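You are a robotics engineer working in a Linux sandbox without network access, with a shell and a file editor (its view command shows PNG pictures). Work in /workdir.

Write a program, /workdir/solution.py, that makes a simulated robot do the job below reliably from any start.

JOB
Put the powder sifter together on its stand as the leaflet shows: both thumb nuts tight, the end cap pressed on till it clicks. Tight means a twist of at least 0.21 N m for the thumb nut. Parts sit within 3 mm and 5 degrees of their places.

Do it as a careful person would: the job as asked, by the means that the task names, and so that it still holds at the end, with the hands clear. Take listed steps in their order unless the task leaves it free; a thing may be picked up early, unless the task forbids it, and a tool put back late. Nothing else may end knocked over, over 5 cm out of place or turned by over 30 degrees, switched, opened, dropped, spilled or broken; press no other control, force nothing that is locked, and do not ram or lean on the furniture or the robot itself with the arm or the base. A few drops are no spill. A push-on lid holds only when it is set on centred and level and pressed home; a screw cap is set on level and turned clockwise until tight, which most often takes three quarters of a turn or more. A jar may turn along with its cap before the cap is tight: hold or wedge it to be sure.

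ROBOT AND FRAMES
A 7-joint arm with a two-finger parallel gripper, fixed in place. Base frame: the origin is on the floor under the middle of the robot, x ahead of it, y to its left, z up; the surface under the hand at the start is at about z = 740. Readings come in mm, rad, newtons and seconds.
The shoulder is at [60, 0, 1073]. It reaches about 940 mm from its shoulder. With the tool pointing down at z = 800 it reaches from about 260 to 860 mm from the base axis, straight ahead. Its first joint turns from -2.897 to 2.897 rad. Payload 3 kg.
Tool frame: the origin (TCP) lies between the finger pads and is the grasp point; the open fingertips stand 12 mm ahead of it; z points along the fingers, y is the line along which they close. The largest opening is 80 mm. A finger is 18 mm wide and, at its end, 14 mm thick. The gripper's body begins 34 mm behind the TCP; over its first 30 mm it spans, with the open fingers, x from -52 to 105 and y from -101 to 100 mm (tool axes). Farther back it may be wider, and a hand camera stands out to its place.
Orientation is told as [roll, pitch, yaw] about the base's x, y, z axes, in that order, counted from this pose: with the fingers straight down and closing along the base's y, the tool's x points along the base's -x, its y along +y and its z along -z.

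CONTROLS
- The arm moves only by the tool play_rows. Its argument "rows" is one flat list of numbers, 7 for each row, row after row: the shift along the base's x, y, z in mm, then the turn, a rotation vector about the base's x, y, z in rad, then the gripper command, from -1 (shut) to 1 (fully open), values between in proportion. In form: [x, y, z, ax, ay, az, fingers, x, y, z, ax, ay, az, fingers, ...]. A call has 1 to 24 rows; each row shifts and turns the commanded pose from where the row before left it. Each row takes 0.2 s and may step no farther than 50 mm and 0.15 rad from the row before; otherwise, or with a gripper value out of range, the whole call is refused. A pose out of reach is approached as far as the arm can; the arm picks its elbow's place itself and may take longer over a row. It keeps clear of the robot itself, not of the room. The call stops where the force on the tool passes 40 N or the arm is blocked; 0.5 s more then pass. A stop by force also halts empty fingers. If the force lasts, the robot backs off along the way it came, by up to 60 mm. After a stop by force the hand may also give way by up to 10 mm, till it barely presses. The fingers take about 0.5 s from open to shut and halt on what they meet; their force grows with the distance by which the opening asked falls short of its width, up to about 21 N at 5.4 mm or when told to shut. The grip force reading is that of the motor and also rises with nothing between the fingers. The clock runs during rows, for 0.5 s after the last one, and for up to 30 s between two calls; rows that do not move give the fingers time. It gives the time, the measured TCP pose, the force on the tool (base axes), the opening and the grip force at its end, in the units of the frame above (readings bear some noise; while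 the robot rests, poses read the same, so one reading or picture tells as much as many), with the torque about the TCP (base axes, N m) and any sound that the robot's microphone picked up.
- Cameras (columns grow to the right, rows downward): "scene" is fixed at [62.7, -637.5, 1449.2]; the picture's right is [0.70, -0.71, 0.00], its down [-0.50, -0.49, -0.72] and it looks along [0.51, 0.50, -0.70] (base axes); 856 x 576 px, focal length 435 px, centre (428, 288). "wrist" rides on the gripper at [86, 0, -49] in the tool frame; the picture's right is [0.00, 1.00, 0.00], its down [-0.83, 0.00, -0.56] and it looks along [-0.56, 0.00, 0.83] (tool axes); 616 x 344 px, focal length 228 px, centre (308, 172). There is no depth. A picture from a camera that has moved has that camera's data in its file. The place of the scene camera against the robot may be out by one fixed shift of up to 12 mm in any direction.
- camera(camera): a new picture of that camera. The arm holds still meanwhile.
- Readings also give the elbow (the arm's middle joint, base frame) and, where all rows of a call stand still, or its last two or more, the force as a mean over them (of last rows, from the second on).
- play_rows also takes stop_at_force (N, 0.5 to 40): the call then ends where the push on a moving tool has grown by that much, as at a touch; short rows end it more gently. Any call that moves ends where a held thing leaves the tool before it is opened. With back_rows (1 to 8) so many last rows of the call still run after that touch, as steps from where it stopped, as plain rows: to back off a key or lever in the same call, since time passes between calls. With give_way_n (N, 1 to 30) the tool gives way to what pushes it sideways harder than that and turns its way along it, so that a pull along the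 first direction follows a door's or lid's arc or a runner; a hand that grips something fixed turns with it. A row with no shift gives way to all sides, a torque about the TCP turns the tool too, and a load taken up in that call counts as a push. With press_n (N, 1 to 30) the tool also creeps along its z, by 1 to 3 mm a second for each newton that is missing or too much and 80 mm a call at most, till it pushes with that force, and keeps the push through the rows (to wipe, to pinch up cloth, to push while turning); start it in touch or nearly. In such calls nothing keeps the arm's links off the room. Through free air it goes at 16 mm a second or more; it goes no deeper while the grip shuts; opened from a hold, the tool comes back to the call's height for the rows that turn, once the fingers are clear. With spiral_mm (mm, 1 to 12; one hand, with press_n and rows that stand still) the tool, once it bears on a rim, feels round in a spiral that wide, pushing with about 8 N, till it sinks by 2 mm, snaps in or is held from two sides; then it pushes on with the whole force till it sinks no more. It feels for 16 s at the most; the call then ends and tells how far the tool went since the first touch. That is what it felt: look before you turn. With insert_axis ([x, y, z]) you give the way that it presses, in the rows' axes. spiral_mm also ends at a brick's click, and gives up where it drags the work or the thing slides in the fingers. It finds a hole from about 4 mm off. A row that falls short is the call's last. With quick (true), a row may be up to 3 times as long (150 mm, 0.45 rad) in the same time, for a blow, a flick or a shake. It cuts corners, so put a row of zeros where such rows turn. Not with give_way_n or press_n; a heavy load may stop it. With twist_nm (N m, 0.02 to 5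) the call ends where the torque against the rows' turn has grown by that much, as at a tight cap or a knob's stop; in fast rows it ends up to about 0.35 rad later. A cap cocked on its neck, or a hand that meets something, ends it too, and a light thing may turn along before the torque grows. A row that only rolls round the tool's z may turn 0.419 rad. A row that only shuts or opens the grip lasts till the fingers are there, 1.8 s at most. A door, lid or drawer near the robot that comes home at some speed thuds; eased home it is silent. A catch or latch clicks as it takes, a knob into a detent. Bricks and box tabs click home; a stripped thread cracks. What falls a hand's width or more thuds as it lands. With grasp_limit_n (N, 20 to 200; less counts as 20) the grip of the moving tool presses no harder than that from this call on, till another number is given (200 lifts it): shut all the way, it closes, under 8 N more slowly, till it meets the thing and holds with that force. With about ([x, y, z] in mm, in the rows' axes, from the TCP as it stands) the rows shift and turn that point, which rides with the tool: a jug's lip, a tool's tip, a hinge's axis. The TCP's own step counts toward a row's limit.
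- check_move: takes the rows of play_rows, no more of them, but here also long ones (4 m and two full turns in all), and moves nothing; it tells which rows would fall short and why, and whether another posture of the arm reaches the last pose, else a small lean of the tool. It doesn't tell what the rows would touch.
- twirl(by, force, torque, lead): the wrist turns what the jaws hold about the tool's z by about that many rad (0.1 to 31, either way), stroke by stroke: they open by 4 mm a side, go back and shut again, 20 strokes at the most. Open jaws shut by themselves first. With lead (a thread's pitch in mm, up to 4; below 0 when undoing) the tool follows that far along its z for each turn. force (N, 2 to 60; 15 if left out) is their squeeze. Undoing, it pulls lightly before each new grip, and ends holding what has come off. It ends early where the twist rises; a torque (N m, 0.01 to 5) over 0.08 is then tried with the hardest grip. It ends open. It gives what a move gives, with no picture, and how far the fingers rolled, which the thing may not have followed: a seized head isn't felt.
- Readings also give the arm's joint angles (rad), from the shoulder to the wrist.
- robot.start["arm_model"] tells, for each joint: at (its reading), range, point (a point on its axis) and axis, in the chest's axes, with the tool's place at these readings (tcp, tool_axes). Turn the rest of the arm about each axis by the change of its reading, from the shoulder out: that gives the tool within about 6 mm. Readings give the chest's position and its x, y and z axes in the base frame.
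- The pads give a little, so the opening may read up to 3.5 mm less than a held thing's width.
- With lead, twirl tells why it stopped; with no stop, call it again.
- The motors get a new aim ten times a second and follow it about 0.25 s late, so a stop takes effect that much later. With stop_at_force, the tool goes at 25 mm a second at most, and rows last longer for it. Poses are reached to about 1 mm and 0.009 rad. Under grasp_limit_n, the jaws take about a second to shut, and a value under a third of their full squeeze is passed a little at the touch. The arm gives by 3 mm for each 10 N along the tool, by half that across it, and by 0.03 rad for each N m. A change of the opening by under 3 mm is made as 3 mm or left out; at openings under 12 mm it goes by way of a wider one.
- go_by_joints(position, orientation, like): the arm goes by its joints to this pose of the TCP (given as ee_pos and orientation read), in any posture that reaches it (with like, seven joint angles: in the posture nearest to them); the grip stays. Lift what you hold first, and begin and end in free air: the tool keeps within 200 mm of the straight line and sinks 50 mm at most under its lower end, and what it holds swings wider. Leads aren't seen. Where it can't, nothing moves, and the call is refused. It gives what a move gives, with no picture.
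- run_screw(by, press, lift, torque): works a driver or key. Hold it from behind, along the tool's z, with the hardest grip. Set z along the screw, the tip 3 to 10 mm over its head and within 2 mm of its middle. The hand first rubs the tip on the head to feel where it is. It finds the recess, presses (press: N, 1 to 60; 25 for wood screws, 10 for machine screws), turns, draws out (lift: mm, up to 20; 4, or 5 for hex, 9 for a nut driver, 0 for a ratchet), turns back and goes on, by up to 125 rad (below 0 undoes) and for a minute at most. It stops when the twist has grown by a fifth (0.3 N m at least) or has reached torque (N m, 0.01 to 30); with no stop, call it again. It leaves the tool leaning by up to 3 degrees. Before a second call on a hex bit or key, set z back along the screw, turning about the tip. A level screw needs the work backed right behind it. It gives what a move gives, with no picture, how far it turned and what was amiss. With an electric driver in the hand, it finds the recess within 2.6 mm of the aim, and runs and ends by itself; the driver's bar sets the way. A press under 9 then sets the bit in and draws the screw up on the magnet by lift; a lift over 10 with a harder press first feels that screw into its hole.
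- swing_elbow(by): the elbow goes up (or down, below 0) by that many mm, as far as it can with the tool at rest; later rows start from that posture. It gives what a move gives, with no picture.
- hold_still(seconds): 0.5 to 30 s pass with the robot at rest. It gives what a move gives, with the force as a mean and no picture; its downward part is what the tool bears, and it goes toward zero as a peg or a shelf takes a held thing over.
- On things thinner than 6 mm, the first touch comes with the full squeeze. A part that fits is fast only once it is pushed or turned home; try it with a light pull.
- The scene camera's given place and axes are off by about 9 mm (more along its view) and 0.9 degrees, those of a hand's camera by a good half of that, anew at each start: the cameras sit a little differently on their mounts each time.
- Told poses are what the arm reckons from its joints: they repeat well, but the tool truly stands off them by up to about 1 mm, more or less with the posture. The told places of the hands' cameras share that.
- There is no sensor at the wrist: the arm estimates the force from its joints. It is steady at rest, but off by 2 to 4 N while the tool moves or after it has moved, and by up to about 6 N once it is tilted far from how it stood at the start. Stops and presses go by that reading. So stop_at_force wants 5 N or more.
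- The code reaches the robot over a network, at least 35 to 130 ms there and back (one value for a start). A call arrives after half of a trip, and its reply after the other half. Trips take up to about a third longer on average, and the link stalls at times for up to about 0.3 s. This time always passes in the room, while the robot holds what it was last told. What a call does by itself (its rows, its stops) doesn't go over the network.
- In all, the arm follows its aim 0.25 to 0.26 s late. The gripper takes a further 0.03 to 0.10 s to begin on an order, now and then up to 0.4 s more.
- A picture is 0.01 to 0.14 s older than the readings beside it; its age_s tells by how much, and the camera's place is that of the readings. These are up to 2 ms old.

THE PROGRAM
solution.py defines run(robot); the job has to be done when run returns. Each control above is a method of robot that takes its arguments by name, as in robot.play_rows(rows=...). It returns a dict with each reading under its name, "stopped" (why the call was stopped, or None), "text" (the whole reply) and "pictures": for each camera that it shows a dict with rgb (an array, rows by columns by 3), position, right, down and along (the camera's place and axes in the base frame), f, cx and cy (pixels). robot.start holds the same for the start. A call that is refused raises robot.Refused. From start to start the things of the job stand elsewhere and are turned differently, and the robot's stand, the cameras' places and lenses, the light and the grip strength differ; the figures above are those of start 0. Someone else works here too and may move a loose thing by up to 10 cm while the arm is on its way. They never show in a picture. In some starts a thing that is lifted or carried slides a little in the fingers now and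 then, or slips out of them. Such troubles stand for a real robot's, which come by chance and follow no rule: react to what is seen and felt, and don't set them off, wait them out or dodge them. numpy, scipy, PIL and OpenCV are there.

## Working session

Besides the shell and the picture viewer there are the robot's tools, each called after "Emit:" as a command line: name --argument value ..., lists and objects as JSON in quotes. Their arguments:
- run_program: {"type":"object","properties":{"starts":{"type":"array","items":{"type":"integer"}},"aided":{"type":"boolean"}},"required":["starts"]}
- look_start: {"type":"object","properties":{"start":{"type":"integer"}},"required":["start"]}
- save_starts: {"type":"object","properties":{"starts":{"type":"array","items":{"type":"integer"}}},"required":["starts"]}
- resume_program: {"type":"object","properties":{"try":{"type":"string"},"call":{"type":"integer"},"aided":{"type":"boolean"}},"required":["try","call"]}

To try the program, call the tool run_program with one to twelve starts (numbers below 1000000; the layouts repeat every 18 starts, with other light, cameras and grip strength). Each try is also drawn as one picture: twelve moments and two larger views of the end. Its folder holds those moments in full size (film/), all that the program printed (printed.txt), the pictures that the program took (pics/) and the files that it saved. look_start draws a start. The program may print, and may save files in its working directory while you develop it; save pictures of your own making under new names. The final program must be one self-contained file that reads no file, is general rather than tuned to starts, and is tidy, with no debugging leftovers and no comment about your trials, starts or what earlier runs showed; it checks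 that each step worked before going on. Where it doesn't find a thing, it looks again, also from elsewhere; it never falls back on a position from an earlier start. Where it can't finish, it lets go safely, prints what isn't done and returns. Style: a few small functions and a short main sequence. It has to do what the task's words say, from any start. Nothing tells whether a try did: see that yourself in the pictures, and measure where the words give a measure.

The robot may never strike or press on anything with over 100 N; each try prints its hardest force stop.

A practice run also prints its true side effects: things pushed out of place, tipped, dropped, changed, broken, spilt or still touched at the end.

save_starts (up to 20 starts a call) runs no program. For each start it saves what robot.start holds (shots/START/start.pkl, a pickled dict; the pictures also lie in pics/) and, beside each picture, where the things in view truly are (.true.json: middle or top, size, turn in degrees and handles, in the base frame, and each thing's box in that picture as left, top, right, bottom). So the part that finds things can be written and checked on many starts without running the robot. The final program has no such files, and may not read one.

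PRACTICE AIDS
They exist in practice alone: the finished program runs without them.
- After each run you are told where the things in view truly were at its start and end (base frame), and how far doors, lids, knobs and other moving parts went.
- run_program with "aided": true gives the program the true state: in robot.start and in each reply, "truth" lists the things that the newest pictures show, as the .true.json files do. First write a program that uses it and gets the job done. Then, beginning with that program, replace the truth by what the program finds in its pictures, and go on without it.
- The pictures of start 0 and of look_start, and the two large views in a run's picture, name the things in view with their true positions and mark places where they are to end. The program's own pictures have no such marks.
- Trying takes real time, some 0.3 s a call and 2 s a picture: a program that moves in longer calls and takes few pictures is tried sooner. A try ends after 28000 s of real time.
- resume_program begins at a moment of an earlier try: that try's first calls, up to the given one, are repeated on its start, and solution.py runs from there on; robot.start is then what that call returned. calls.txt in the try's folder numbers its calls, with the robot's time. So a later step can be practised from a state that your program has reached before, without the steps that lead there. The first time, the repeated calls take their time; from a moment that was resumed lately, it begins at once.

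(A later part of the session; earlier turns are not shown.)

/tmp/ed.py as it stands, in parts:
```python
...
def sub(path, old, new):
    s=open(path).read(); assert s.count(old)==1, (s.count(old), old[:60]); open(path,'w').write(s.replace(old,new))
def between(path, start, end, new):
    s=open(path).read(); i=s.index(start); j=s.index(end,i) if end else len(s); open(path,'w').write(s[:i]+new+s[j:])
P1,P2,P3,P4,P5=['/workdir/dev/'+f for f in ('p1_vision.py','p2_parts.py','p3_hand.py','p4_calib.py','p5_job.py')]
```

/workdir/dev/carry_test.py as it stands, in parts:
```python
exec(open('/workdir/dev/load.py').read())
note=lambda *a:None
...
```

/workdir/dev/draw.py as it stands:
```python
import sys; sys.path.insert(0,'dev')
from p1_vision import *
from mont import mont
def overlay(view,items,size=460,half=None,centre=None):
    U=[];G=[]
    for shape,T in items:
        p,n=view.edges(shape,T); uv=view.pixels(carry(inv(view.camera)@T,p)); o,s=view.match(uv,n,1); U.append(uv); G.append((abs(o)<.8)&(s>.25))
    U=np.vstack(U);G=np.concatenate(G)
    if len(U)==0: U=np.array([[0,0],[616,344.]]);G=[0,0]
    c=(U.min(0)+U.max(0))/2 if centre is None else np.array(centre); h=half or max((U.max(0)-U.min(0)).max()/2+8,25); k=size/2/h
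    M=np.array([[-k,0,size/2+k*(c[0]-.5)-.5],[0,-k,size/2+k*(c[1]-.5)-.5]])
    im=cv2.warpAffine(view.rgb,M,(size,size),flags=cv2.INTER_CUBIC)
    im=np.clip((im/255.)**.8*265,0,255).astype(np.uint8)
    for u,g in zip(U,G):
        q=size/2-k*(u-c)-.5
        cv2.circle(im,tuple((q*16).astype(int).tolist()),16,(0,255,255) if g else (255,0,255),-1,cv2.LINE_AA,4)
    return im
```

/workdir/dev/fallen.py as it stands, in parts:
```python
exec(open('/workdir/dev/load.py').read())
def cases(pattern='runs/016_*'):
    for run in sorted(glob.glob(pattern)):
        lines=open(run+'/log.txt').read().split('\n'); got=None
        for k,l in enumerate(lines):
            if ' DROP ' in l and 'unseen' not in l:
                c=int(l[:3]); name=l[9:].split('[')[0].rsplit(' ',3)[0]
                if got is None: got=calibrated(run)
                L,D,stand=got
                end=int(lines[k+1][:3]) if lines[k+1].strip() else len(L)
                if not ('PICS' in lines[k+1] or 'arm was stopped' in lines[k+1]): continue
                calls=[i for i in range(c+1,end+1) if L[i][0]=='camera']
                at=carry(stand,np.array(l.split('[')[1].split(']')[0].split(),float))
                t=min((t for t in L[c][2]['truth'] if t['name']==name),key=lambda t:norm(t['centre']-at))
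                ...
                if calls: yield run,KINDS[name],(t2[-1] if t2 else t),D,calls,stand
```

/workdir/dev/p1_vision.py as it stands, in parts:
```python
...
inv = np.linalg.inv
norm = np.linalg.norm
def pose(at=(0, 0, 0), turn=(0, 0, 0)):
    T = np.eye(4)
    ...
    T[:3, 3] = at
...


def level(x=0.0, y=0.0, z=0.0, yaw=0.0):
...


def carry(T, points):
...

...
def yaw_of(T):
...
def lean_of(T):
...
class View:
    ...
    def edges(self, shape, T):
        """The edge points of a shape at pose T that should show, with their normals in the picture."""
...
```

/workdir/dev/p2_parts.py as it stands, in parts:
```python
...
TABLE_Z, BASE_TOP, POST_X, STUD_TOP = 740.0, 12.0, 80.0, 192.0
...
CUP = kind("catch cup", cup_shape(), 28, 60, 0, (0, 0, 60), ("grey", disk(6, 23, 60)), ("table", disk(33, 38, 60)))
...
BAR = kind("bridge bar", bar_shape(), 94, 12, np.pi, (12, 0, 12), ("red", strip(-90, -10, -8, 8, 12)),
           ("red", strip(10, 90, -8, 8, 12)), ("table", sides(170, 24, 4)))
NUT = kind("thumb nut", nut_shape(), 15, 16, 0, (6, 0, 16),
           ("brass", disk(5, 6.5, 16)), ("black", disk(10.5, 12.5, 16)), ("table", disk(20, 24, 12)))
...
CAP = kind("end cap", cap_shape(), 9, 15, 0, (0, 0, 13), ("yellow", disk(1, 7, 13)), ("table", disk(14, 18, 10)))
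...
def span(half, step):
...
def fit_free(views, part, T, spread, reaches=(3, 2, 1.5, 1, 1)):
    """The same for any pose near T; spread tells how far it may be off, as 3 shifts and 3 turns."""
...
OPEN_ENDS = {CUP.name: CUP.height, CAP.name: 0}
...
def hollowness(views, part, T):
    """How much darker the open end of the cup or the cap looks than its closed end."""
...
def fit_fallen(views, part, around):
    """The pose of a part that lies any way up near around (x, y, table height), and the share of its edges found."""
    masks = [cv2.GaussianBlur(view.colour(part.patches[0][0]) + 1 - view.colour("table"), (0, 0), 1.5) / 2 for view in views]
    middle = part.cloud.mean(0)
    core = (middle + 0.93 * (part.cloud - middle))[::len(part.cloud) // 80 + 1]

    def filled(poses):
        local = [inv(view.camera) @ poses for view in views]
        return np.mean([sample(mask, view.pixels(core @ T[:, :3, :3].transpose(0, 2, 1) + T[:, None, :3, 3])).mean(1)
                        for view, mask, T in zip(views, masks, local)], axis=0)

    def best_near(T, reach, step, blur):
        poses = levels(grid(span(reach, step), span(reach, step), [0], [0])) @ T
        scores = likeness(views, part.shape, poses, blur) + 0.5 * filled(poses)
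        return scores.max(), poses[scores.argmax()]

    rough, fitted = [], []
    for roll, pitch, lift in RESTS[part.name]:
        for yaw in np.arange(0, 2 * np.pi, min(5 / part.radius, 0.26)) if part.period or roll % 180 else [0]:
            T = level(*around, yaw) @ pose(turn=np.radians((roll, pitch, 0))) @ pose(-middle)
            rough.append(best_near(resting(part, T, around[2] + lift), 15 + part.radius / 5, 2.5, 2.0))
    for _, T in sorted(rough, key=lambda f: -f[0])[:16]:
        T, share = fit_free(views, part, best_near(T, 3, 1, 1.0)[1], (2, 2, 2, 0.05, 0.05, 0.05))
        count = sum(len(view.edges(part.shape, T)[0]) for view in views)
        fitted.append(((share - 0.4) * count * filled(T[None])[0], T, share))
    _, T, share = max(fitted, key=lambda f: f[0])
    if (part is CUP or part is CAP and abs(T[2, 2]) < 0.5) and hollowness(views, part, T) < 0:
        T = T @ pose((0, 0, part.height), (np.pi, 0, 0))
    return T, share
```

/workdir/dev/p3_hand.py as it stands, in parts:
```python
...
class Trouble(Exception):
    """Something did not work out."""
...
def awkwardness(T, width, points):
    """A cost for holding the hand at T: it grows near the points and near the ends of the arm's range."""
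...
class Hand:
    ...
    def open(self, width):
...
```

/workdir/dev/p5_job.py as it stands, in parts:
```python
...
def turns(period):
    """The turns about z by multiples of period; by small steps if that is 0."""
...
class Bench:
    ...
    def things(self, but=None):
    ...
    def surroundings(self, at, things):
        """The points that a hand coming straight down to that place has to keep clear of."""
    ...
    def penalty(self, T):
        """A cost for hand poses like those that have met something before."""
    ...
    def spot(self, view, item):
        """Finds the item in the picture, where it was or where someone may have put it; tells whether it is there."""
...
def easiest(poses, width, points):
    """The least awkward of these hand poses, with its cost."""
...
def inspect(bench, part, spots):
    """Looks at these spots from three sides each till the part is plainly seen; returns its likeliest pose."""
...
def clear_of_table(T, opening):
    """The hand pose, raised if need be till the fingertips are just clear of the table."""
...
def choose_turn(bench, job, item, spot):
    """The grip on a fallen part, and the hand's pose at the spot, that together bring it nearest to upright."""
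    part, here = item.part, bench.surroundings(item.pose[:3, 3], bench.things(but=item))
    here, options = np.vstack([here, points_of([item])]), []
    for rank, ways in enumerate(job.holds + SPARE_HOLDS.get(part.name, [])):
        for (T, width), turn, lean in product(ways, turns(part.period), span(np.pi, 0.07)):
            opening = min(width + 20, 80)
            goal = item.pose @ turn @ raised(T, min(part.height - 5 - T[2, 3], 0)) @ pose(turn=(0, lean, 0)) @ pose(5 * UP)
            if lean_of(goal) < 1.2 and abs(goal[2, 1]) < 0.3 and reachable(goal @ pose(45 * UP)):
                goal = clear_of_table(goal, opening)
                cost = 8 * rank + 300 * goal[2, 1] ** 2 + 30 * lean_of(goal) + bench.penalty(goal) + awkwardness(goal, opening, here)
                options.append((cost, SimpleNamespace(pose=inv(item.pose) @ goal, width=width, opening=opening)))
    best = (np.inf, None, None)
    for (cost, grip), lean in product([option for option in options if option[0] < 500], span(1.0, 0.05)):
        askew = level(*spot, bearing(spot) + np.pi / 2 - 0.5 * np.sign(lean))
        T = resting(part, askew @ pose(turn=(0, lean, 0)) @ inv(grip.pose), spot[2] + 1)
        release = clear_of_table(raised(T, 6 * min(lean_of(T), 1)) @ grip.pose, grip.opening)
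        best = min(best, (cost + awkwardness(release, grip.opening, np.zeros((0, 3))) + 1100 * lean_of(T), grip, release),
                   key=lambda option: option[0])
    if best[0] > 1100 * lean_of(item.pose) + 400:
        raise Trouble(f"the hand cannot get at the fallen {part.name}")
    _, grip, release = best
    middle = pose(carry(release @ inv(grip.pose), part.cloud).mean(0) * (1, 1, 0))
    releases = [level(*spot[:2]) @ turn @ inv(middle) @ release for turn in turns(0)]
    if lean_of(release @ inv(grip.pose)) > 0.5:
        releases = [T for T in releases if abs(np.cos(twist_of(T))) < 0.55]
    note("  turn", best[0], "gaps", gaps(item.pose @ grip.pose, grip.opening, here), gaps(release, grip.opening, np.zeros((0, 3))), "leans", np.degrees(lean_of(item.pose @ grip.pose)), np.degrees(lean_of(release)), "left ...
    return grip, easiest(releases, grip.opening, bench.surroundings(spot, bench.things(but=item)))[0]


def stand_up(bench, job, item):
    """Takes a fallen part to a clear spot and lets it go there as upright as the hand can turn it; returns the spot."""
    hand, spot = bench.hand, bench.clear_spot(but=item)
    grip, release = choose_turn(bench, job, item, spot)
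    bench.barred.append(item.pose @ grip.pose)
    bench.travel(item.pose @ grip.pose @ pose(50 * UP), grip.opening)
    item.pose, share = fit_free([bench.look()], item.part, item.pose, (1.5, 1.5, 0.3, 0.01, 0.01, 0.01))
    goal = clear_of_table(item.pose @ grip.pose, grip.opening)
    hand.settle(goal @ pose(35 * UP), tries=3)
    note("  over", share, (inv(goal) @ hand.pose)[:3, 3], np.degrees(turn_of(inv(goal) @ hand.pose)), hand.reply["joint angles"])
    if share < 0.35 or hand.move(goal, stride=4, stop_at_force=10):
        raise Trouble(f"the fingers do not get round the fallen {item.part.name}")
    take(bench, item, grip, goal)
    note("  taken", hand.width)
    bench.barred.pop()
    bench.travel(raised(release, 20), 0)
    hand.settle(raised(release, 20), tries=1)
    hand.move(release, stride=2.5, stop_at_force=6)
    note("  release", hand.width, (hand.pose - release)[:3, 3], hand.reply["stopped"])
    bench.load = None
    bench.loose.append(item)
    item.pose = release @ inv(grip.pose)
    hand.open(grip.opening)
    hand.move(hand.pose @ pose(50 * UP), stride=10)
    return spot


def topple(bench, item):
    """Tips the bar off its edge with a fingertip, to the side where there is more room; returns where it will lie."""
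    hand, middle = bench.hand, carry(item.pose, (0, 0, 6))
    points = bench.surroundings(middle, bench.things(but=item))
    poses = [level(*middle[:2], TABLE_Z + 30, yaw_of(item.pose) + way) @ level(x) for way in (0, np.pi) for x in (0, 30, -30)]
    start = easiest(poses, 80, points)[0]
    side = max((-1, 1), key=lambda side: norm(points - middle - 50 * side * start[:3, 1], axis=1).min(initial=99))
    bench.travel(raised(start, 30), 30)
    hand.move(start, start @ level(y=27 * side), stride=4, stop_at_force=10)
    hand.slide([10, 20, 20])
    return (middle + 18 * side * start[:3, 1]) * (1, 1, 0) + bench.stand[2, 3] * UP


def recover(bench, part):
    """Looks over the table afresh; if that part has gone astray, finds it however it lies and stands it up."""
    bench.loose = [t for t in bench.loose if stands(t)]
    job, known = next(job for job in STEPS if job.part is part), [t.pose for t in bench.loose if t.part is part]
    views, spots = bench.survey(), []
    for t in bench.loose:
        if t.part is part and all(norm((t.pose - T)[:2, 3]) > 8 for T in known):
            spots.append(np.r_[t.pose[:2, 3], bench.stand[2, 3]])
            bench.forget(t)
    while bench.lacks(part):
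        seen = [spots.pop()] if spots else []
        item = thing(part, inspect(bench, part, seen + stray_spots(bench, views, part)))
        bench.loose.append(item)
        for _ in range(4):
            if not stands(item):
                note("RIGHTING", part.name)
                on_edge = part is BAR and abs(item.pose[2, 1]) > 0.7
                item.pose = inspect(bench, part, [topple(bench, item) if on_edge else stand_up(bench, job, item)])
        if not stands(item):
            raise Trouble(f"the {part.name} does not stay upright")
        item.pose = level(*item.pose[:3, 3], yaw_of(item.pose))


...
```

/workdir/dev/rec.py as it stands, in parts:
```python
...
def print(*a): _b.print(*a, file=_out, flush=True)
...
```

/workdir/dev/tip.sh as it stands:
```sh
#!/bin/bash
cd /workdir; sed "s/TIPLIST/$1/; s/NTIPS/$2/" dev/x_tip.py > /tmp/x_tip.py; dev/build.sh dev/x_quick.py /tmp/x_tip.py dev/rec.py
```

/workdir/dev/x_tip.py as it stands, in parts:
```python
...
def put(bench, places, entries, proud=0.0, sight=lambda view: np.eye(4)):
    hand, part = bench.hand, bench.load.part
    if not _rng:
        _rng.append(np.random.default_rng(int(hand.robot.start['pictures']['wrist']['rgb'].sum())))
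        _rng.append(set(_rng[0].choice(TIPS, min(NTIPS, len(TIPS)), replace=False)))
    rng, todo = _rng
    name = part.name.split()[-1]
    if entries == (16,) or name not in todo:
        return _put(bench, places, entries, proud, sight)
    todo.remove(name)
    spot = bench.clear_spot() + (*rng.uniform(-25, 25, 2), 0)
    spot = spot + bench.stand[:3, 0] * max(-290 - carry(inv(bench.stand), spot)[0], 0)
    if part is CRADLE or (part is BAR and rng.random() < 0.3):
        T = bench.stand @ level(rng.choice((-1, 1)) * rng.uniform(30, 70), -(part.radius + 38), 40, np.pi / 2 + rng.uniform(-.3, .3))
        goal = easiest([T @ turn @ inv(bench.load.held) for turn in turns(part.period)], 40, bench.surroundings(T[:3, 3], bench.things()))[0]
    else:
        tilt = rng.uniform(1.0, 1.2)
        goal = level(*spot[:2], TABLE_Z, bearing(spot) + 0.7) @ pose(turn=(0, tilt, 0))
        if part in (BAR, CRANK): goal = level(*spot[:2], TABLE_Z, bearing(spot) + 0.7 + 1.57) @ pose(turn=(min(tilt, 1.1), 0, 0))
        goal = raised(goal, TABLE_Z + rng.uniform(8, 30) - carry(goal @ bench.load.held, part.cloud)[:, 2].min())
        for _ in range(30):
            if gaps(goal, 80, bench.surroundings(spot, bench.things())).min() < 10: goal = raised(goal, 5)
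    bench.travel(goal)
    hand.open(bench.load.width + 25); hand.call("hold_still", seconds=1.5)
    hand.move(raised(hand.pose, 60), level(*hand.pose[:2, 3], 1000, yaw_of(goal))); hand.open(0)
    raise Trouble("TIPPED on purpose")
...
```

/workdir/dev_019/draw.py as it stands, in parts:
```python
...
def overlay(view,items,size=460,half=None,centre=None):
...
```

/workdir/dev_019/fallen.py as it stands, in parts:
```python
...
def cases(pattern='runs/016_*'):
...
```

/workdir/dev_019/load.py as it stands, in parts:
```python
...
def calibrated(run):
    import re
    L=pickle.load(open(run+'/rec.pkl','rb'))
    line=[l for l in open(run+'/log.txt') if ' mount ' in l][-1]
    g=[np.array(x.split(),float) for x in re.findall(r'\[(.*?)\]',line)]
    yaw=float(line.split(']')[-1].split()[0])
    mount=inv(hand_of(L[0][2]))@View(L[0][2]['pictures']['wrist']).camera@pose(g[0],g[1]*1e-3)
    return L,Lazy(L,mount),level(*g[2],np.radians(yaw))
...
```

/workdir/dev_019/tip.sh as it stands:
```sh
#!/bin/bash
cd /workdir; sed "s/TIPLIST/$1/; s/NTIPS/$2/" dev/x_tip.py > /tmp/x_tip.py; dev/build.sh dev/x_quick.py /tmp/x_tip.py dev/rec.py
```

```bash
cd /workdir; cat > /tmp/t1.py <<'E'
exec(open('/workdir/dev/load.py').read())
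import re
ims=[]
for run in sorted(glob.glob('runs/0[12]*')):
    try: lines=open(run+'/log.txt').read().split('\n')
    except: continue
    got=None
    for l in lines:
        if 'inspected end cap' in l:
            c=int(l[:3]); at=np.array(l.split('[')[1].split(']')[0].split(),float); lean=float(l.split(']')[1].split()[0])
            if 40<lean<140: continue
            if got is None: got=calibrated(run)
            L,D,stand=got
            calls=[i for i in range(c+1) if L[i][0]=='camera'][-3:]
            V=[D[i] for i in calls]
            tr=[u for v in V for u in (v.truth or []) if u['name']=='end cap']
            print(run,l,[(u['centre'],u['tilt']) for u in tr[-1:]])
            T,sh=fit_fallen(V,CAP,np.r_[at[:2],740]); print(T[:3,3],np.degrees(lean_of(T)),sh,hollowness(V,CAP,T))
            for flip in (0,1):
                T0=level(*at[:2],740)@(pose((0,0,15),(np.pi,0,0)) if flip else np.eye(4))
                T1,s=fit_free(V,CAP,T0,(2,2,1,.03,.03,.03)); print('  ',flip,T1[:3,3],s,sum(len(v.edges(CAP.shape,T1)[0]) for v in V),hollowness(V,CAP,T1))
            ims+= [overlay(v,[(CAP.shape,T)],size=230) for v in V]
n=len(ims); ims+= [ims[0]*0]*(-n%6)
cv2.imwrite('/tmp/a.png',np.vstack([np.hstack(ims[i:i+6]) for i in range(0,len(ims),6)])[...,::-1])
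E
python3 /tmp/t1.py
```

```text
runs/022_start100 535   inspected end cap [386.8 450.8 740.7] 0.53 0.91 []
[386.79070021 450.77933871 740.73291355] 0.5952985965205904 0.9046454767726161 0.8536976227063612
   0 [386.79244037 450.76892411 740.72322347] 0.902200488997555 409 0.8536284475272448
   1 [386.79440742 450.63990643 753.76004987] 0.7905544147843943 486 -0.8523235758937223
runs/022_start100 565   inspected end cap [386.8 450.7 740.9] 0.27 0.93 []
[386.75673651 450.73787517 740.85514391] 0.2689371244551395 0.9243902439024391 0.839989433460906
   0 [386.76572044 450.73908456 740.83594731] 0.9219512195121952 411 0.8391424232910794
   1 [386.80042245 450.68613826 753.89661905] 0.8094262295081968 488 -0.8230709705393432
runs/022_start100 595   inspected end cap [387.1 450.9 740.5] 0.39 0.91 []
[387.04656997 450.85299672 740.50711596] 0.41329760819337025 0.9068627450980392 0.8815590301934093
   0 [387.05282684 450.85501507 740.50205529] 0.9068627450980392 408 0.8817965563338285
   1 [387.11405958 450.78624653 753.54012098] 0.8045267489711934 486 -0.8402520419609111
runs/022_start100 623   inspected end cap [386.8 450.6 740.7] 0.38 0.90 []
[386.76892631 450.57420274 740.68386882] 0.4112083774445488 0.9073170731707317 0.8437342996109456
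   0 [386.77556663 450.58803724 740.6683239 ] 0.9048780487804878 410 0.8432160556888996
   1 [386.86088485 450.54352075 753.70851169] 0.7971311475409836 488 -0.8216871477514031
runs/022_start100 651   inspected end cap [386.8 450.8 740.1] 0.55 0.89 []
[386.82562039 450.76240756 740.10083457] 0.5625191288944363 0.8899755501222494 0.8913067680635927
   0 [386.82142578 450.75446574 740.0942745 ] 0.8899755501222494 409 0.8912471900654815
   1 [386.76901656 450.65767019 753.15016383] 0.7802874743326489 487 -0.8630119501349784
runs/026_start137 328   inspected end cap [408.7 293.8 740.4] 0.82 0.89 [([408.0, 294.0, 748.0], 0)]
[408.67696833 293.81016885 740.33876481] 0.8500577437361049 0.8731707317073171 0.8249473385419918
   0 [408.66498821 293.81212593 740.33541565] 0.8658536585365854 410 0.8250940203623902
   1 [408.48773147 293.80680323 753.35387615] 0.7540983606557377 488 -0.8075053550410523
runs/026_start141 347   inspected end cap [425.0 135.3 740.2] 0.20 0.91 [([425.0, 135.0, 748.0], 0)]
[424.99110613 135.30429739 740.15327104] 0.20298591748288805 0.9095354523227384 0.9857398316569108
   0 [424.99147257 135.30325734 740.15479019] 0.9046454767726161 409 0.9856492216339257
   1 [425.00333646 135.26127599 753.17152054] 0.7802874743326489 487 -0.9812615406239464
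runs/026_start148 323   inspected end cap [465.6 545.1 753.3] 179.74 0.80 [([465.0, 545.0, 748.0], 0)]
[465.55052459 545.07335103 753.22204061] 179.70639564363526 0.7995910020449898 -0.6632839702221976
   0 [465.58319    545.07624634 740.20852487] 0.8880778588807786 411 0.6625136572083862
   1 [465.56081811 545.0787919  753.30695975] 0.7975460122699386 489 -0.6665665329487904
```

```bash
cd /workdir; cat > /tmp/t2.py <<'E'
exec(open('/workdir/dev/fallen.py').read())
ims=[]
for run,part,t,D,calls,stand in cases():
    if part not in (CAP,NUT) or t['tilt'] not in (0,180): continue
    V=[D[i] for i in calls][-3:]; at=np.array(t['centre'])
    print(run,part.name,t['centre'],t['tilt'],len(calls))
    T,sh=fit_fallen(V,part,np.r_[at[:2],740]); print(T[:3,3],np.degrees(lean_of(T)),sh)
    for flip in (0,1):
        T0=level(*T[:2,3],740)@(pose((0,0,part.height),(np.pi,0,0)) if flip else np.eye(4))
        T1,s=fit_free(V,part,T0,(2,2,1,.03,.03,.03)); print('  ',flip,T1[:3,3],round(s,2),sum(len(v.edges(part.shape,T1)[0]) for v in V),part is CAP and hollowness(V,CAP,T1))
    if t['tilt']==180: ims+= [overlay(v,[(part.shape,T)],size=230) for v in V]
n=len(ims); ims+= [ims[0]*0]*(-n%6)
cv2.imwrite('/tmp/a.png',np.vstack([np.hstack(ims[i:i+6]) for i in range(0,len(ims),6)])[...,::-1])
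E
python3 /tmp/t2.py
```

```text
runs/016_start81 end cap [498.0, 444.0, 747.0] 180 4
[498.16858534 443.97792033 754.8778848 ] 178.24525813700842 0.9221311475409836
   0 [498.10060438 444.31608557 741.96386188] 0.91 410 -2.4889711068146476
   1 [498.17001527 443.98500036 754.89004519] 0.91 488 2.9852484413513882
```

View /tmp/a.png

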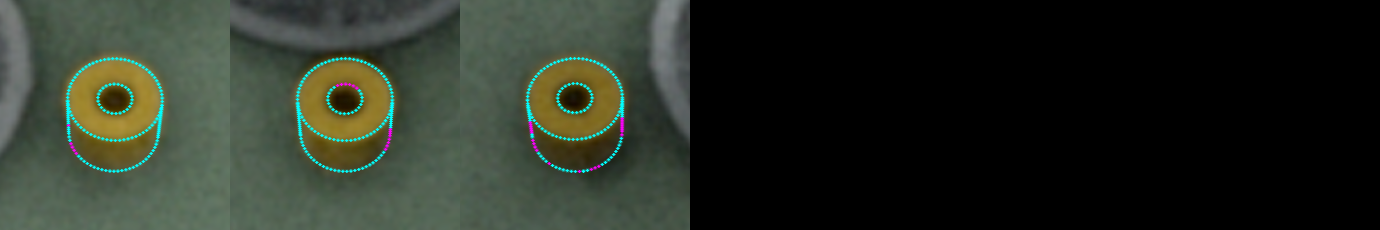

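```bash
cd /workdir; cp -r dev dev_026; cat > /tmp/e.py <<'E'
exec(open('/tmp/ed.py').read())
sub(P2,'''    if (part is CUP or part is CAP and abs(T[2, 2]) < 0.5) and hollowness(views, part, T) < 0:
        T = T @ pose((0, 0, part.height), (np.pi, 0, 0))
''','''    if part.name in OPEN_ENDS and hollowness(views, part, T) < 0:
        T = fit_free(views, part, T @ pose((0, 0, part.height), (np.pi, 0, 0)), (2, 2, 2, 0.02, 0.02, 0.02))[0]
''')
sub(P5,'''                goal = clear_of_table(goal, opening)
                cost = 8 * rank + 300 * goal[2, 1] ** 2 + 30 * lean_of(goal) + bench.penalty(goal) + awkwardness(goal, opening, here)
''','''                goal, wanted = clear_of_table(goal, opening), goal
                cost = 8 * rank + 300 * goal[2, 1] ** 2 + 30 * lean_of(goal) + 6 * max(goal[2, 3] - wanted[2, 3] - 3, 0) ** 2
                cost += bench.penalty(goal) + awkwardness(goal, opening, here)
''')
between(P5,'def topple(','def recover(','')
sub(P5,'''def stand_up(bench, job, item):''','''def choose_roll(bench, job, item, spot):
    """The same for the bar on its edge, which is let go tipped over sideways, so that it settles on its face."""
    here, middle = bench.surroundings(item.pose[:3, 3], bench.things(but=item)), carry(item.pose, (0, 0, 6))
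    poses = [level(*middle, yaw_of(item.pose) + way) @ level(x, 0, 12) @ pose(turn=(0, lean, 0))
             for way, x, lean in product((0, np.pi), span(40, 20), span(0.3, 0.15))]
    goal = min(poses, key=lambda T: awkwardness(T, 32, here) + bench.penalty(T) + 200 * lean_of(T) + norm(T[:3, 3] - middle))
    if awkwardness(goal, 32, here) > 500:
        raise Trouble(f"the hand cannot get at the fallen {job.part.name}")
    tipped = level(yaw=-yaw_of(goal)) @ pose(-goal[:3, 3]) @ goal
    releases = [level(*spot[:2], TABLE_Z + 40) @ turn @ pose(turn=(roll, 0, 0)) @ tipped for turn in turns(0) for roll in (-0.65, 0.65)]
    grip = SimpleNamespace(pose=inv(item.pose) @ goal, width=11.8, opening=32)
    return grip, easiest(releases, 32, bench.surroundings(spot, bench.things(but=item)))[0]


def stand_up(bench, job, item):''')
sub(P5,'''    grip, release = choose_turn(bench, job, item, spot)
''','''    on_edge = item.part is BAR and abs(item.pose[2, 1]) > 0.7
    grip, release = (choose_roll if on_edge else choose_turn)(bench, job, item, spot)
''')
sub(P5,'''                on_edge = part is BAR and abs(item.pose[2, 1]) > 0.7
                item.pose = inspect(bench, part, [topple(bench, item) if on_edge else stand_up(bench, job, item)])
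''','''                item.pose = inspect(bench, part, [stand_up(bench, job, item)])
''')
E
python3 /tmp/e.py; cat /tmp/ed.py; grep -n "RIGHTING bridge\|EMPTY\|TROUBLE" runs/026_start140/log.txt | head; sed -n '/^ *[0-9]* bridge bar/,$p' runs/026_start140/log.txt | head -30; grep -n "" runs/026_start140/calls.txt | sed -n '560,575p'
```

```text
import re
def sub(path, old, new):
    s=open(path).read(); assert s.count(old)==1, (s.count(old), old[:60]); open(path,'w').write(s.replace(old,new))
def between(path, start, end, new):
    s=open(path).read(); i=s.index(start); j=s.index(end,i) if end else len(s); open(path,'w').write(s[:i]+new+s[j:])
P1,P2,P3,P4,P5=['/workdir/dev/'+f for f in ('p1_vision.py','p2_parts.py','p3_hand.py','p4_calib.py','p5_job.py')]
58:104   EMPTY 0.00 [419.9 254.5 805.5] stopped in row 4: the held thing left the tool; the commanded pose is now the measured one
59:104 TROUBLE the sieve disc is not in the fingers
87:165 TROUBLE the arm was stopped on its way (dropped)
96:203 TROUBLE the fingers do not get round the fallen sifter paddle
104:240 TROUBLE the fingers do not get round the fallen sifter paddle
116:283   EMPTY 0.00 [392.0 437.2 795.9] None
117:283 TROUBLE the sifter paddle is not in the fingers
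136:345   EMPTY 0.00 [-3.2 647.9 798.4] stopped in row 4: the held thing left the tool; the commanded pose is now the measured one
137:345 TROUBLE the sifter paddle is not in the fingers
172:429   EMPTY 0.00 [572.5 402.4 788.6] stopped in row 4: the held thing left the tool; the commanded pose is now the measured one
419 bridge bar
419   grip 8.40 [-0.0 0.0 14.0] gaps [10.0 24.0 34.4 50.0 47.3 99.0] twist 1.28 lean 0.00 stretch 575.13
422   elbow 37.74 37.72 [0.89 0.637 -0.244 1.805 0.225 0.724 -1.421] -0.13 None
425   approach [-1.1 1.0 -0.1] [572.4 402.9 739.8] 1.00
429   EMPTY 0.00 [572.5 402.4 788.6] stopped in row 4: the held thing left the tool; the commanded pose is now the measured one
429 TROUBLE the bridge bar is not in the fingers
447 survey 7 crank[427. 523.]0.89 cap[351. 433.]0.83 nut[239. 450.]0.80 nut[177. 493.]0.58 bar[596. 415.]0.55
447   strays bridge bar [593. 412.]0.46 [582. 537.]0.03 [652. 603.]0.00 [575. 670.]0.00
451   elbow 86.14 32.09 [0.846 0.471 -0.278 1.873 0.168 0.819 -0.974] -0.11 None
454   elbow 69.97 52.13 [1.114 0.569 -0.414 1.747 0.276 0.883 1.22] -0.17 None
455   inspected bridge bar [583.3 406.9 751.9] 90.01 0.95
455 RIGHTING bridge bar
461   elbow -40.44 -6.85 [0.595 0.798 0.052 1.292 -0.038 1.054 -2.902] 0.02 None
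464   elbow 39.82 39.89 [0.887 0.501 -0.333 1.836 0.211 0.84 -1.002] -0.13 None
467   elbow 86.99 36.10 [0.986 0.572 -0.283 1.709 0.192 0.888 1.274] -0.12 None
468   inspected bridge bar [612.4 417.2 751.7] 90.14 0.88
468 RIGHTING bridge bar
474   elbow -55.45 -35.23 [0.426 0.757 0.283 1.391 -0.225 1.026 -2.805] 0.12 None
479   elbow 50.21 8.21 [0.808 0.508 -0.068 1.789 0.038 0.846 1.367] -0.03 None
480   inspected bridge bar [585.0 405.5 751.8] 90.05 0.93
480 RIGHTING bridge bar
482   elbow -56.67 -32.55 [0.524 0.77 0.195 1.676 -0.208 0.719 -1.154] 0.12 None
487   elbow -57.64 -37.71 [0.407 0.829 0.323 1.278 -0.267 1.077 -2.789] 0.13 None
492   elbow 47.58 12.24 [0.82 0.557 -0.094 1.712 0.063 0.873 1.344] -0.04 None
493   inspected bridge bar [612.8 416.9 751.7] 90.19 0.87
493 RIGHTING bridge bar
495   elbow -53.34 -21.92 [0.529 0.785 0.134 1.635 -0.14 0.731 -1.244] 0.08 None
500   elbow -49.22 -21.51 [0.504 0.74 0.175 1.401 -0.138 1.009 -2.852] 0.07 None
505   elbow 67.66 46.93 [1.086 0.538 -0.382 1.787 0.262 0.862 1.227] -0.16 None
506   inspected bridge bar [585.3 405.3 751.9] 89.85 0.94
560:560 1461.9 s play_rows
561:561 1465.3 s play_rows
562:562 1466.5 s swing_elbow
563:563 1466.6 s camera
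564:564 1470.9 s play_rows
565:565 1471.0 s camera
566:566 1475.5 s play_rows
567:567 1476.6 s swing_elbow
568:568 1476.7 s camera
569:569 1504.2 s play_rows
570:570 1507.9 s play_rows
571:571 1509.1 s play_rows
572:572 1510.4 s play_rows
573:573 1514.2 s play_rows
574:574 1515.5 s swing_elbow
575:575 1515.6 s camera
```

```bash
cd /workdir; sed -i 's/bench.travel(goal)$/bench.travel(goal, 0)/; s/rng.random() < 0.3/rng.random() < 0.1/' dev/x_tip.py; dev/tip.sh "'bar cap nut'.split()" 3; python3 -c "
import ast;ast.parse(open('solution.py').read())"
```

```text
(no output)
```

Emit:
run_program --starts '[140,148,141,135]' --aided true

```text
start 140: the program ran to its end; ended at 480 s after 243 calls; force stops 0; side effects: none; picture: runs/027_start140/film.png
truly, at the start (base frame, mm): catch cup middle [257.0, 689.0, 770.0], turned 75.0 degrees; hopper cradle middle [44.0, 720.0, 746.0], turned 47.0 degrees; sifter hopper middle [63.0, 557.0, 776.0], turned -175.0 degrees; sieve disc middle [419.0, 255.0, 759.0], turned -43.0 degrees; sifter paddle middle [442.0, 371.0, 788.0], turned -46.0 degrees; bridge bar middle [571.0, 403.0, 746.0], turned 111.0 degrees; sifter crank middle [419.0, 503.0, 759.0], turned -108.0 degrees; thumb nut middle [237.0, 450.0, 748.0], turned -49.0 degrees; thumb nut middle [176.0, 492.0, 748.0], turned 47.0 degrees; end cap middle [359.0, 436.0, 748.0], turned 9.0 degrees; peg block middle [442.0, 371.0, 754.0], turned -46.0 degrees
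truly, at the end (base frame, mm): catch cup middle [254.0, 566.0, 782.0], turned 90.0 degrees; hopper cradle middle [254.0, 566.0, 851.0], turned 135.0 degrees; sifter hopper middle [254.0, 566.0, 864.0], turned -174.0 degrees; sieve disc middle [254.0, 566.0, 880.0], turned -13.0 degrees; sifter paddle middle [255.0, 566.0, 902.0], turned 1.0 degrees; bridge bar middle [571.0, 403.0, 746.0], turned 111.0 degrees; sifter crank middle [419.0, 503.0, 759.0], turned -108.0 degrees; thumb nut middle [237.0, 450.0, 748.0], turned -49.0 degrees; thumb nut middle [176.0, 492.0, 748.0], turned 47.0 degrees; end cap middle [359.0, 436.0, 748.0], turned 9.0 degrees; peg block middle [442.0, 371.0, 754.0], turned -46.0 degrees

start 148: the program ran to its end; ended at 960 s after 500 calls; force stops 0; side effects: none; picture: runs/027_start148/film.png
truly, at the start (base frame, mm): catch cup middle [18.0, 748.0, 770.0], turned 135.0 degrees; hopper cradle middle [379.0, 699.0, 746.0], turned 123.0 degrees; sifter hopper middle [206.0, 691.0, 776.0], turned -132.0 degrees; sieve disc middle [328.0, 387.0, 759.0], turned 71.0 degrees; sifter paddle middle [499.0, 208.0, 788.0], turned -61.0 degrees; bridge bar middle [560.0, 503.0, 746.0], turned 37.0 degrees; sifter crank middle [430.0, 330.0, 759.0], turned -158.0 degrees; thumb nut middle [177.0, 567.0, 748.0], turned 151.0 degrees; thumb nut middle [222.0, 595.0, 748.0], turned -128.0 degrees; end cap middle [467.0, 544.0, 748.0], turned 16.0 degrees
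truly, at the end (base frame, mm): catch cup middle [361.0, 530.0, 782.0], turned 119.0 degrees; hopper cradle middle [361.0, 530.0, 851.0], turned 135.0 degrees; sifter hopper middle [361.0, 531.0, 864.0], turned -118.0 degrees; sifter paddle middle [361.0, 532.0, 902.0], turned -45.0 degrees; bridge bar middle [361.0, 531.0, 911.0], turned -45.0 degrees; sifter crank middle [375.0, 517.0, 937.0], turned -45.0 degrees; thumb nut middle [417.0, 474.0, 932.0], turned -57.0 degrees; thumb nut middle [304.0, 587.0, 932.0], turned 5.0 degrees; end cap middle [616.0, 622.0, 748.0], turned -106.0 degrees; leaflet middle [637.0, 764.0, 873.0], turned -50.0 degrees; sealed citric acid tub middle [969.0, 488.0, 804.0], turned -45.0 degrees; peg block middle [493.0, 204.0, 754.0], turned -67.0 degrees

start 141: the program ran to its end; ended at 978 s after 508 calls; force stops 0; side effects: none; picture: runs/027_start141/film.png
truly, at the start (base frame, mm): catch cup middle [204.0, 357.0, 770.0], turned -150.0 degrees; hopper cradle middle [188.0, 602.0, 746.0], turned 41.0 degrees; sifter hopper middle [358.0, 597.0, 776.0], turned 33.0 degrees; sieve disc middle [577.0, 305.0, 759.0], turned 42.0 degrees; sifter paddle middle [669.0, 238.0, 788.0], turned -33.0 degrees; bridge bar middle [641.0, 419.0, 746.0], turned -47.0 degrees; sifter crank middle [406.0, 470.0, 759.0], turned -108.0 degrees; thumb nut middle [220.0, 509.0, 748.0], turned 134.0 degrees; thumb nut middle [514.0, 412.0, 748.0], turned 41.0 degrees; end cap middle [426.0, 135.0, 748.0], turned -27.0 degrees
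truly, at the end (base frame, mm): catch cup middle [361.0, 389.0, 782.0], turned -133.0 degrees; hopper cradle middle [360.0, 390.0, 851.0], turned 135.0 degrees; sifter hopper middle [360.0, 389.0, 864.0], turned 63.0 degrees; sieve disc middle [361.0, 389.0, 880.0], turned 87.0 degrees; bridge bar middle [361.0, 389.0, 911.0], turned -45.0 degrees; sifter crank middle [376.0, 374.0, 937.0], turned -44.0 degrees; thumb nut middle [304.0, 445.0, 932.0], turned 177.0 degrees; thumb nut middle [417.0, 332.0, 932.0], turned -123.0 degrees; end cap middle [361.0, 389.0, 938.0], turned 4.0 degrees

start 135: the program ran to its end; ended at 867 s after 452 calls; force stops 0; side effects: none; picture: runs/027_start135/film.png
truly, at the start (base frame, mm): catch cup middle [75.0, 577.0, 770.0], turned 123.0 degrees; hopper cradle middle [179.0, 773.0, 746.0], turned -43.0 degrees; sifter hopper middle [-3.0, 688.0, 776.0], turned 171.0 degrees; sieve disc middle [465.0, 491.0, 759.0], turned 121.0 degrees; sifter paddle middle [425.0, 133.0, 788.0], turned -35.0 degrees; bridge bar middle [668.0, 243.0, 746.0], turned 64.0 degrees; sifter crank middle [399.0, 597.0, 759.0], turned -155.0 degrees; thumb nut middle [95.0, 485.0, 748.0], turned -171.0 degrees; thumb nut middle [333.0, 675.0, 748.0], turned 146.0 degrees; end cap middle [507.0, 395.0, 748.0], turned 32.0 degrees; peg block middle [425.0, 133.0, 754.0], turned -35.0 degrees
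truly, at the end (base frame, mm): catch cup middle [290.0, 461.0, 782.0], turned 108.0 degrees; hopper cradle middle [290.0, 460.0, 851.0], turned -45.0 degrees; sifter hopper middle [290.0, 460.0, 864.0], turned 170.0 degrees; sieve disc middle [290.0, 460.0, 880.0], turned 137.0 degrees; sifter paddle middle [290.0, 460.0, 902.0], turned -45.0 degrees; bridge bar middle [290.0, 460.0, 911.0], turned -45.0 degrees; sifter crank middle [305.0, 444.0, 937.0], turned -44.0 degrees; thumb nut middle [346.0, 403.0, 932.0], turned -156.0 degrees; thumb nut middle [233.0, 516.0, 932.0], turned -139.0 degrees; end cap middle [290.0, 460.0, 939.0], turned 123.0 degrees; leaflet middle [521.0, 692.0, 873.0], turned -45.0 degrees
```

```bash
cd /workdir; for s in 140 148; do echo == $s; grep -v "held\|drift\|true-est\|lifts\|base \|elbow" runs/027_start$s/log.txt | sed -n '/ bridge bar$/,$p' | cut -c1-220; done
```

```text
== 140
== 148
136 bridge bar
136   grip 28.38 [50.0 0.0 14.0] gaps [11.0 25.0 51.0 50.5 83.8 13.2] twist -0.13 lean 0.00 stretch 679.55
141   approach [1.0 -0.7 0.4] [560.0 502.7 741.4] 1.00
154 TROUBLE TIPPED on purpose
177 survey 9 bar[623. 294.]0.98 crank[449. 338.]0.98 cap[467. 544.]0.84 nut[177. 567.]0.74 nut[222. 596.]0.46
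177   strays bridge bar [624. 293.]0.46
185   inspected bridge bar [622.9 293.1 740.4] 1.18 0.98
185   INSPECT truth bridge bar [623 293 746] 180 est 1.18 off [-0.1 -0.1 0.4]
185   grip 6.27 [0.0 0.0 14.0] gaps [10.4 24.4 50.4 37.3 116.4 99.0] twist -0.10 lean 0.00 stretch 557.89
189   approach [-0.0 -0.6 0.4] [622.9 292.5 740.8] 0.12
189   grip 6.27 [0.0 0.0 14.0] gaps [10.7 24.7 50.7 37.5 116.7 99.0] twist -0.10 lean 0.00 stretch 557.58
191   MOVED [22.0 -48.1 0.1]
191   grip 5.91 [0.0 -0.0 14.0] gaps [10.8 24.8 50.8 37.1 116.8 99.0] twist 0.01 lean 0.00 stretch 557.14
195   approach [-0.6 -0.1 0.1] [644.4 244.2 740.9] 1.00
200   seating 4.53 [8.4 12.4 14.9 14.9 80.9 99.0] 1.30
209   lowered [0.3 -0.4 36.3] [0.2 -0.7 0.7] [1.8 -0.9 1.7] stopped in row 5: the force on the tool changed by
213   rests [-0.2 0.7 0.3] 0.00 0.98
213 thumb nut
213   grip 3.41 [0.0 0.0 16.0] gaps [13.0 24.2 35.1 34.0 19.8 88.8] twist -0.32 lean 0.00 stretch 503.32
219   approach [-0.1 -0.7 -0.1] [177.2 566.7 741.0] 0.48
232 TROUBLE TIPPED on purpose
255 survey 9 crank[449. 338.]0.99 cap[467. 544.]0.85 nut[223. 596.]0.51 nut[543. 176.]0.39
255   strays thumb nut [437. 450.]0.84 [282. 609.]0.79 [548. 174.]0.78 [384. 579.]0.59
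265   inspected thumb nut [545.6 174.5 756.4] 179.27 0.75
265   INSPECT truth thumb nut [545 175 748] 180 est 179.27 off [0.5 -0.6 0.4]
265 RIGHTING thumb nut
265   turn 2252.09 gaps [9.6 16.9 32.6 15.6 96.8 99.0] [20.4 26.1 30.5 9.4 54.3 99.0] leans 19.21 51.57 left 108.86 twist 1.75 width 27.80
270   over 0.80 [-0.2 0.1 34.9] [0.2 -0.2 -0.0] [0.134 0.483 0.124 2.213 0.482 0.611 -2.264]
274   taken 27.40
278   release 27.40 [0.2 -0.1 0.7] None
290   inspected thumb nut [624.5 352.3 754.5] 90.08 0.65
290   INSPECT truth thumb nut [618 358 754] 90 est 90.08 off [0.5 -0.5 0.4]
290 RIGHTING thumb nut
290   turn 568.47 gaps [9.5 13.1 24.7 20.4 90.7 19.8] [14.3 21.5 28.9 9.5 59.1 99.0] leans 17.88 45.84 left 26.36 twist -1.29 width 27.80
295   over 0.55 [-0.2 0.3 35.0] [0.1 -0.0 0.0] [0.901 0.744 -0.286 1.808 -0.222 0.567 1.592]
299   taken 27.40
302   release 27.40 [0.1 -0.2 -0.3] None
314   inspected thumb nut [615.6 348.9 740.7] 0.64 0.61
314   INSPECT truth thumb nut [615 349 748] 0 est 0.64 off [0.7 -0.2 0.7]
314   grip 29.48 [0.0 0.0 17.0] gaps [12.9 26.6 42.4 16.4 29.2 47.0] twist -1.30 lean 7.00 stretch 535.45
318   approach [-1.2 -0.3 0.5] [221.6 595.6 741.5] 0.51
324   seating 1.41 [7.3 18.5 34.9 20.1 90.7 99.0] 1.19
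333   lowered [-0.6 -0.4 19.8] [-1.1 0.4 8.4] [0.9 0.2 1.0] stopped in row 10: the force on the tool changed b
337 thumb nut
337   grip 2.55 [0.0 0.0 16.0] gaps [12.7 26.7 52.7 52.7 114.7 52.6] twist 0.49 lean 0.00 stretch 578.51
342   approach [-0.1 -0.5 0.4] [615.5 348.4 741.1] 0.56
348   seating 2.62 [7.1 17.9 34.1 34.1 100.1 99.0] 1.44
354   lowered [-0.3 -0.1 20.2] [-0.4 -0.6 8.6] [3.0 -0.8 2.5] stopped in row 10: the force on the tool changed b
358 sifter crank
358   grip 12.46 [42.0 0.0 30.0] gaps [26.8 40.8 37.8 66.8 24.8 99.0] twist -0.35 lean 0.00 stretch 398.90
362   approach [0.1 0.5 0.1] [449.6 337.5 740.9] 0.89
368   seating 2.29 [16.8 21.9 40.7 40.5 106.5 99.0] 1.37
377   lowered [-0.8 0.0 24.7] [-0.9 0.2 1.2] [-0.4 -0.7 2.0] stopped in row 18: the force on the tool changed b
381   rests [0.1 0.9 1.5] -0.07 0.85
381 end cap
381   grip 157.37 [0.0 0.0 16.9] gaps [11.1 23.4 40.6 12.9 44.5 4.3] twist 2.74 lean 21.00 stretch 671.79
387   approach [-0.3 0.6 -0.4] [467.0 544.6 740.6] 0.82
400 TROUBLE TIPPED on purpose
417 survey 5 cap[616. 622.]0.67
417   strays end cap [619. 624.]0.47
423   inspected end cap [616.3 622.1 753.2] 179.39 0.96
423   INSPECT truth end cap [616 622 748] 0 est 179.39 off [0.3 0.2 -2.3]
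423 RIGHTING end cap
423 TROUBLE the hand cannot get at the fallen end cap
435 survey 5 cap[617. 622.]0.65
435   strays end cap [619. 624.]0.48
441   inspected end cap [616.1 622.0 753.7] 179.55 0.93
441   INSPECT truth end cap [616 622 748] 0 est 179.55 off [0.1 0.0 -1.8]
441 RIGHTING end cap
441 TROUBLE the hand cannot get at the fallen end cap
453 survey 5 cap[616. 622.]0.60
453   strays end cap [619. 624.]0.47
459   inspected end cap [616.5 622.2 754.3] 179.42 0.92
459   INSPECT truth end cap [616 622 748] 0 est 179.42 off [0.6 0.2 -1.2]
459 RIGHTING end cap
459 TROUBLE the hand cannot get at the fallen end cap
472 survey 5 cap[616. 622.]0.63
472   strays end cap [619. 624.]0.44
479   inspected end cap [616.5 622.2 753.4] 179.36 0.94
479   INSPECT truth end cap [616 622 748] 0 est 179.36 off [0.5 0.2 -2.1]
479 RIGHTING end cap
479 TROUBLE the hand cannot get at the fallen end cap
491 survey 5 cap[616. 622.]0.63
491   strays end cap [619. 624.]0.44
498   inspected end cap [616.2 622.3 754.1] 179.30 0.94
498   INSPECT truth end cap [616 622 748] 0 est 179.30 off [0.3 0.4 -1.4]
498 RIGHTING end cap
498 TROUBLE the hand cannot get at the fallen end cap
Stopped: the hand cannot get at the fallen end cap. Not done: end cap.
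```

```bash
cd /workdir; for s in 141 135; do echo == $s; grep "TROUBLE\|RIGHT\|INSPECT\|turn \|release\|EMPTY\|Stopped\|together" runs/027_start$s/log.txt | cut -c1-200; done
```

```text
== 141
 57   EMPTY 0.00 [204.4 356.8 825.9] stopped in row 4: the held thing left the tool; the commanded pose is now the measured one
 57 TROUBLE the catch cup is not in the fingers
 81   INSPECT truth catch cup [204 356 770] 0 est 0.28 off [-0.2 0.2 -0.4]
213 TROUBLE TIPPED on purpose
244   INSPECT truth bridge bar [213 593 746] 180 est 0.11 off [-0.7 -0.1 0.1]
289 TROUBLE TIPPED on purpose
320   INSPECT truth thumb nut [210 568 748] 0 est 0.44 off [0.3 0.6 -0.4]
331 TROUBLE the arm was stopped on its way (stopped in row 8: the held thing left the tool; the commanded pose is now the measured one)
362   INSPECT truth thumb nut [511 402 748] 0 est 0.66 off [-0.2 0.5 0.1]
440 TROUBLE TIPPED on purpose
457   INSPECT truth end cap [174 823 748] 0 est 0.29 off [0.2 -0.2 -0.3]
466 TROUBLE the arm does not get where it should
The sifter is put together.
== 135
156 TROUBLE TIPPED on purpose
189   INSPECT truth bridge bar [140 591 746] 180 est 0.14 off [0.6 -0.3 0.4]
226 TROUBLE TIPPED on purpose
258   INSPECT truth thumb nut [119 625 748] 180 est 179.44 off [0.4 -0.3 -0.1]
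258 RIGHTING thumb nut
258   turn 2261.73 gaps [9.5 17.0 32.5 15.7 43.9 27.9] [19.8 25.4 29.8 8.7 53.6 99.0] leans 19.01 51.57 left 108.86 twist -0.69 width 27.80
270   release 28.10 [-0.5 0.2 -0.7] None
280   INSPECT truth thumb nut [121 648 754] 90 est 88.37 off [0.1 -0.3 0.6]
280 RIGHTING thumb nut
280   turn 506.22 gaps [9.5 13.0 24.7 16.0 19.6 14.2] [12.8 20.0 27.4 8.0 57.6 99.0] leans 20.18 45.84 left 22.35 twist 1.32 width 27.80
292   release 27.70 [0.5 -0.7 0.4] None
302   INSPECT truth thumb nut [122 661 748] 0 est 0.29 off [0.6 0.1 0.2]
382 TROUBLE TIPPED on purpose
399   INSPECT truth end cap [486 291 749] 90 est 89.09 off [-0.0 0.4 -0.1]
399 RIGHTING end cap
399   turn 512.33 gaps [9.4 15.0 32.7 12.2 82.3 77.5] [13.4 20.6 28.0 8.6 58.2 99.0] leans 20.90 45.84 left 22.35 twist 1.22 width 17
412   release 16.80 [-0.3 0.4 -0.4] None
424   INSPECT truth end cap [504 324 748] 0 est 0.28 off [-0.0 -0.2 -0.2]
The sifter is put together.
```

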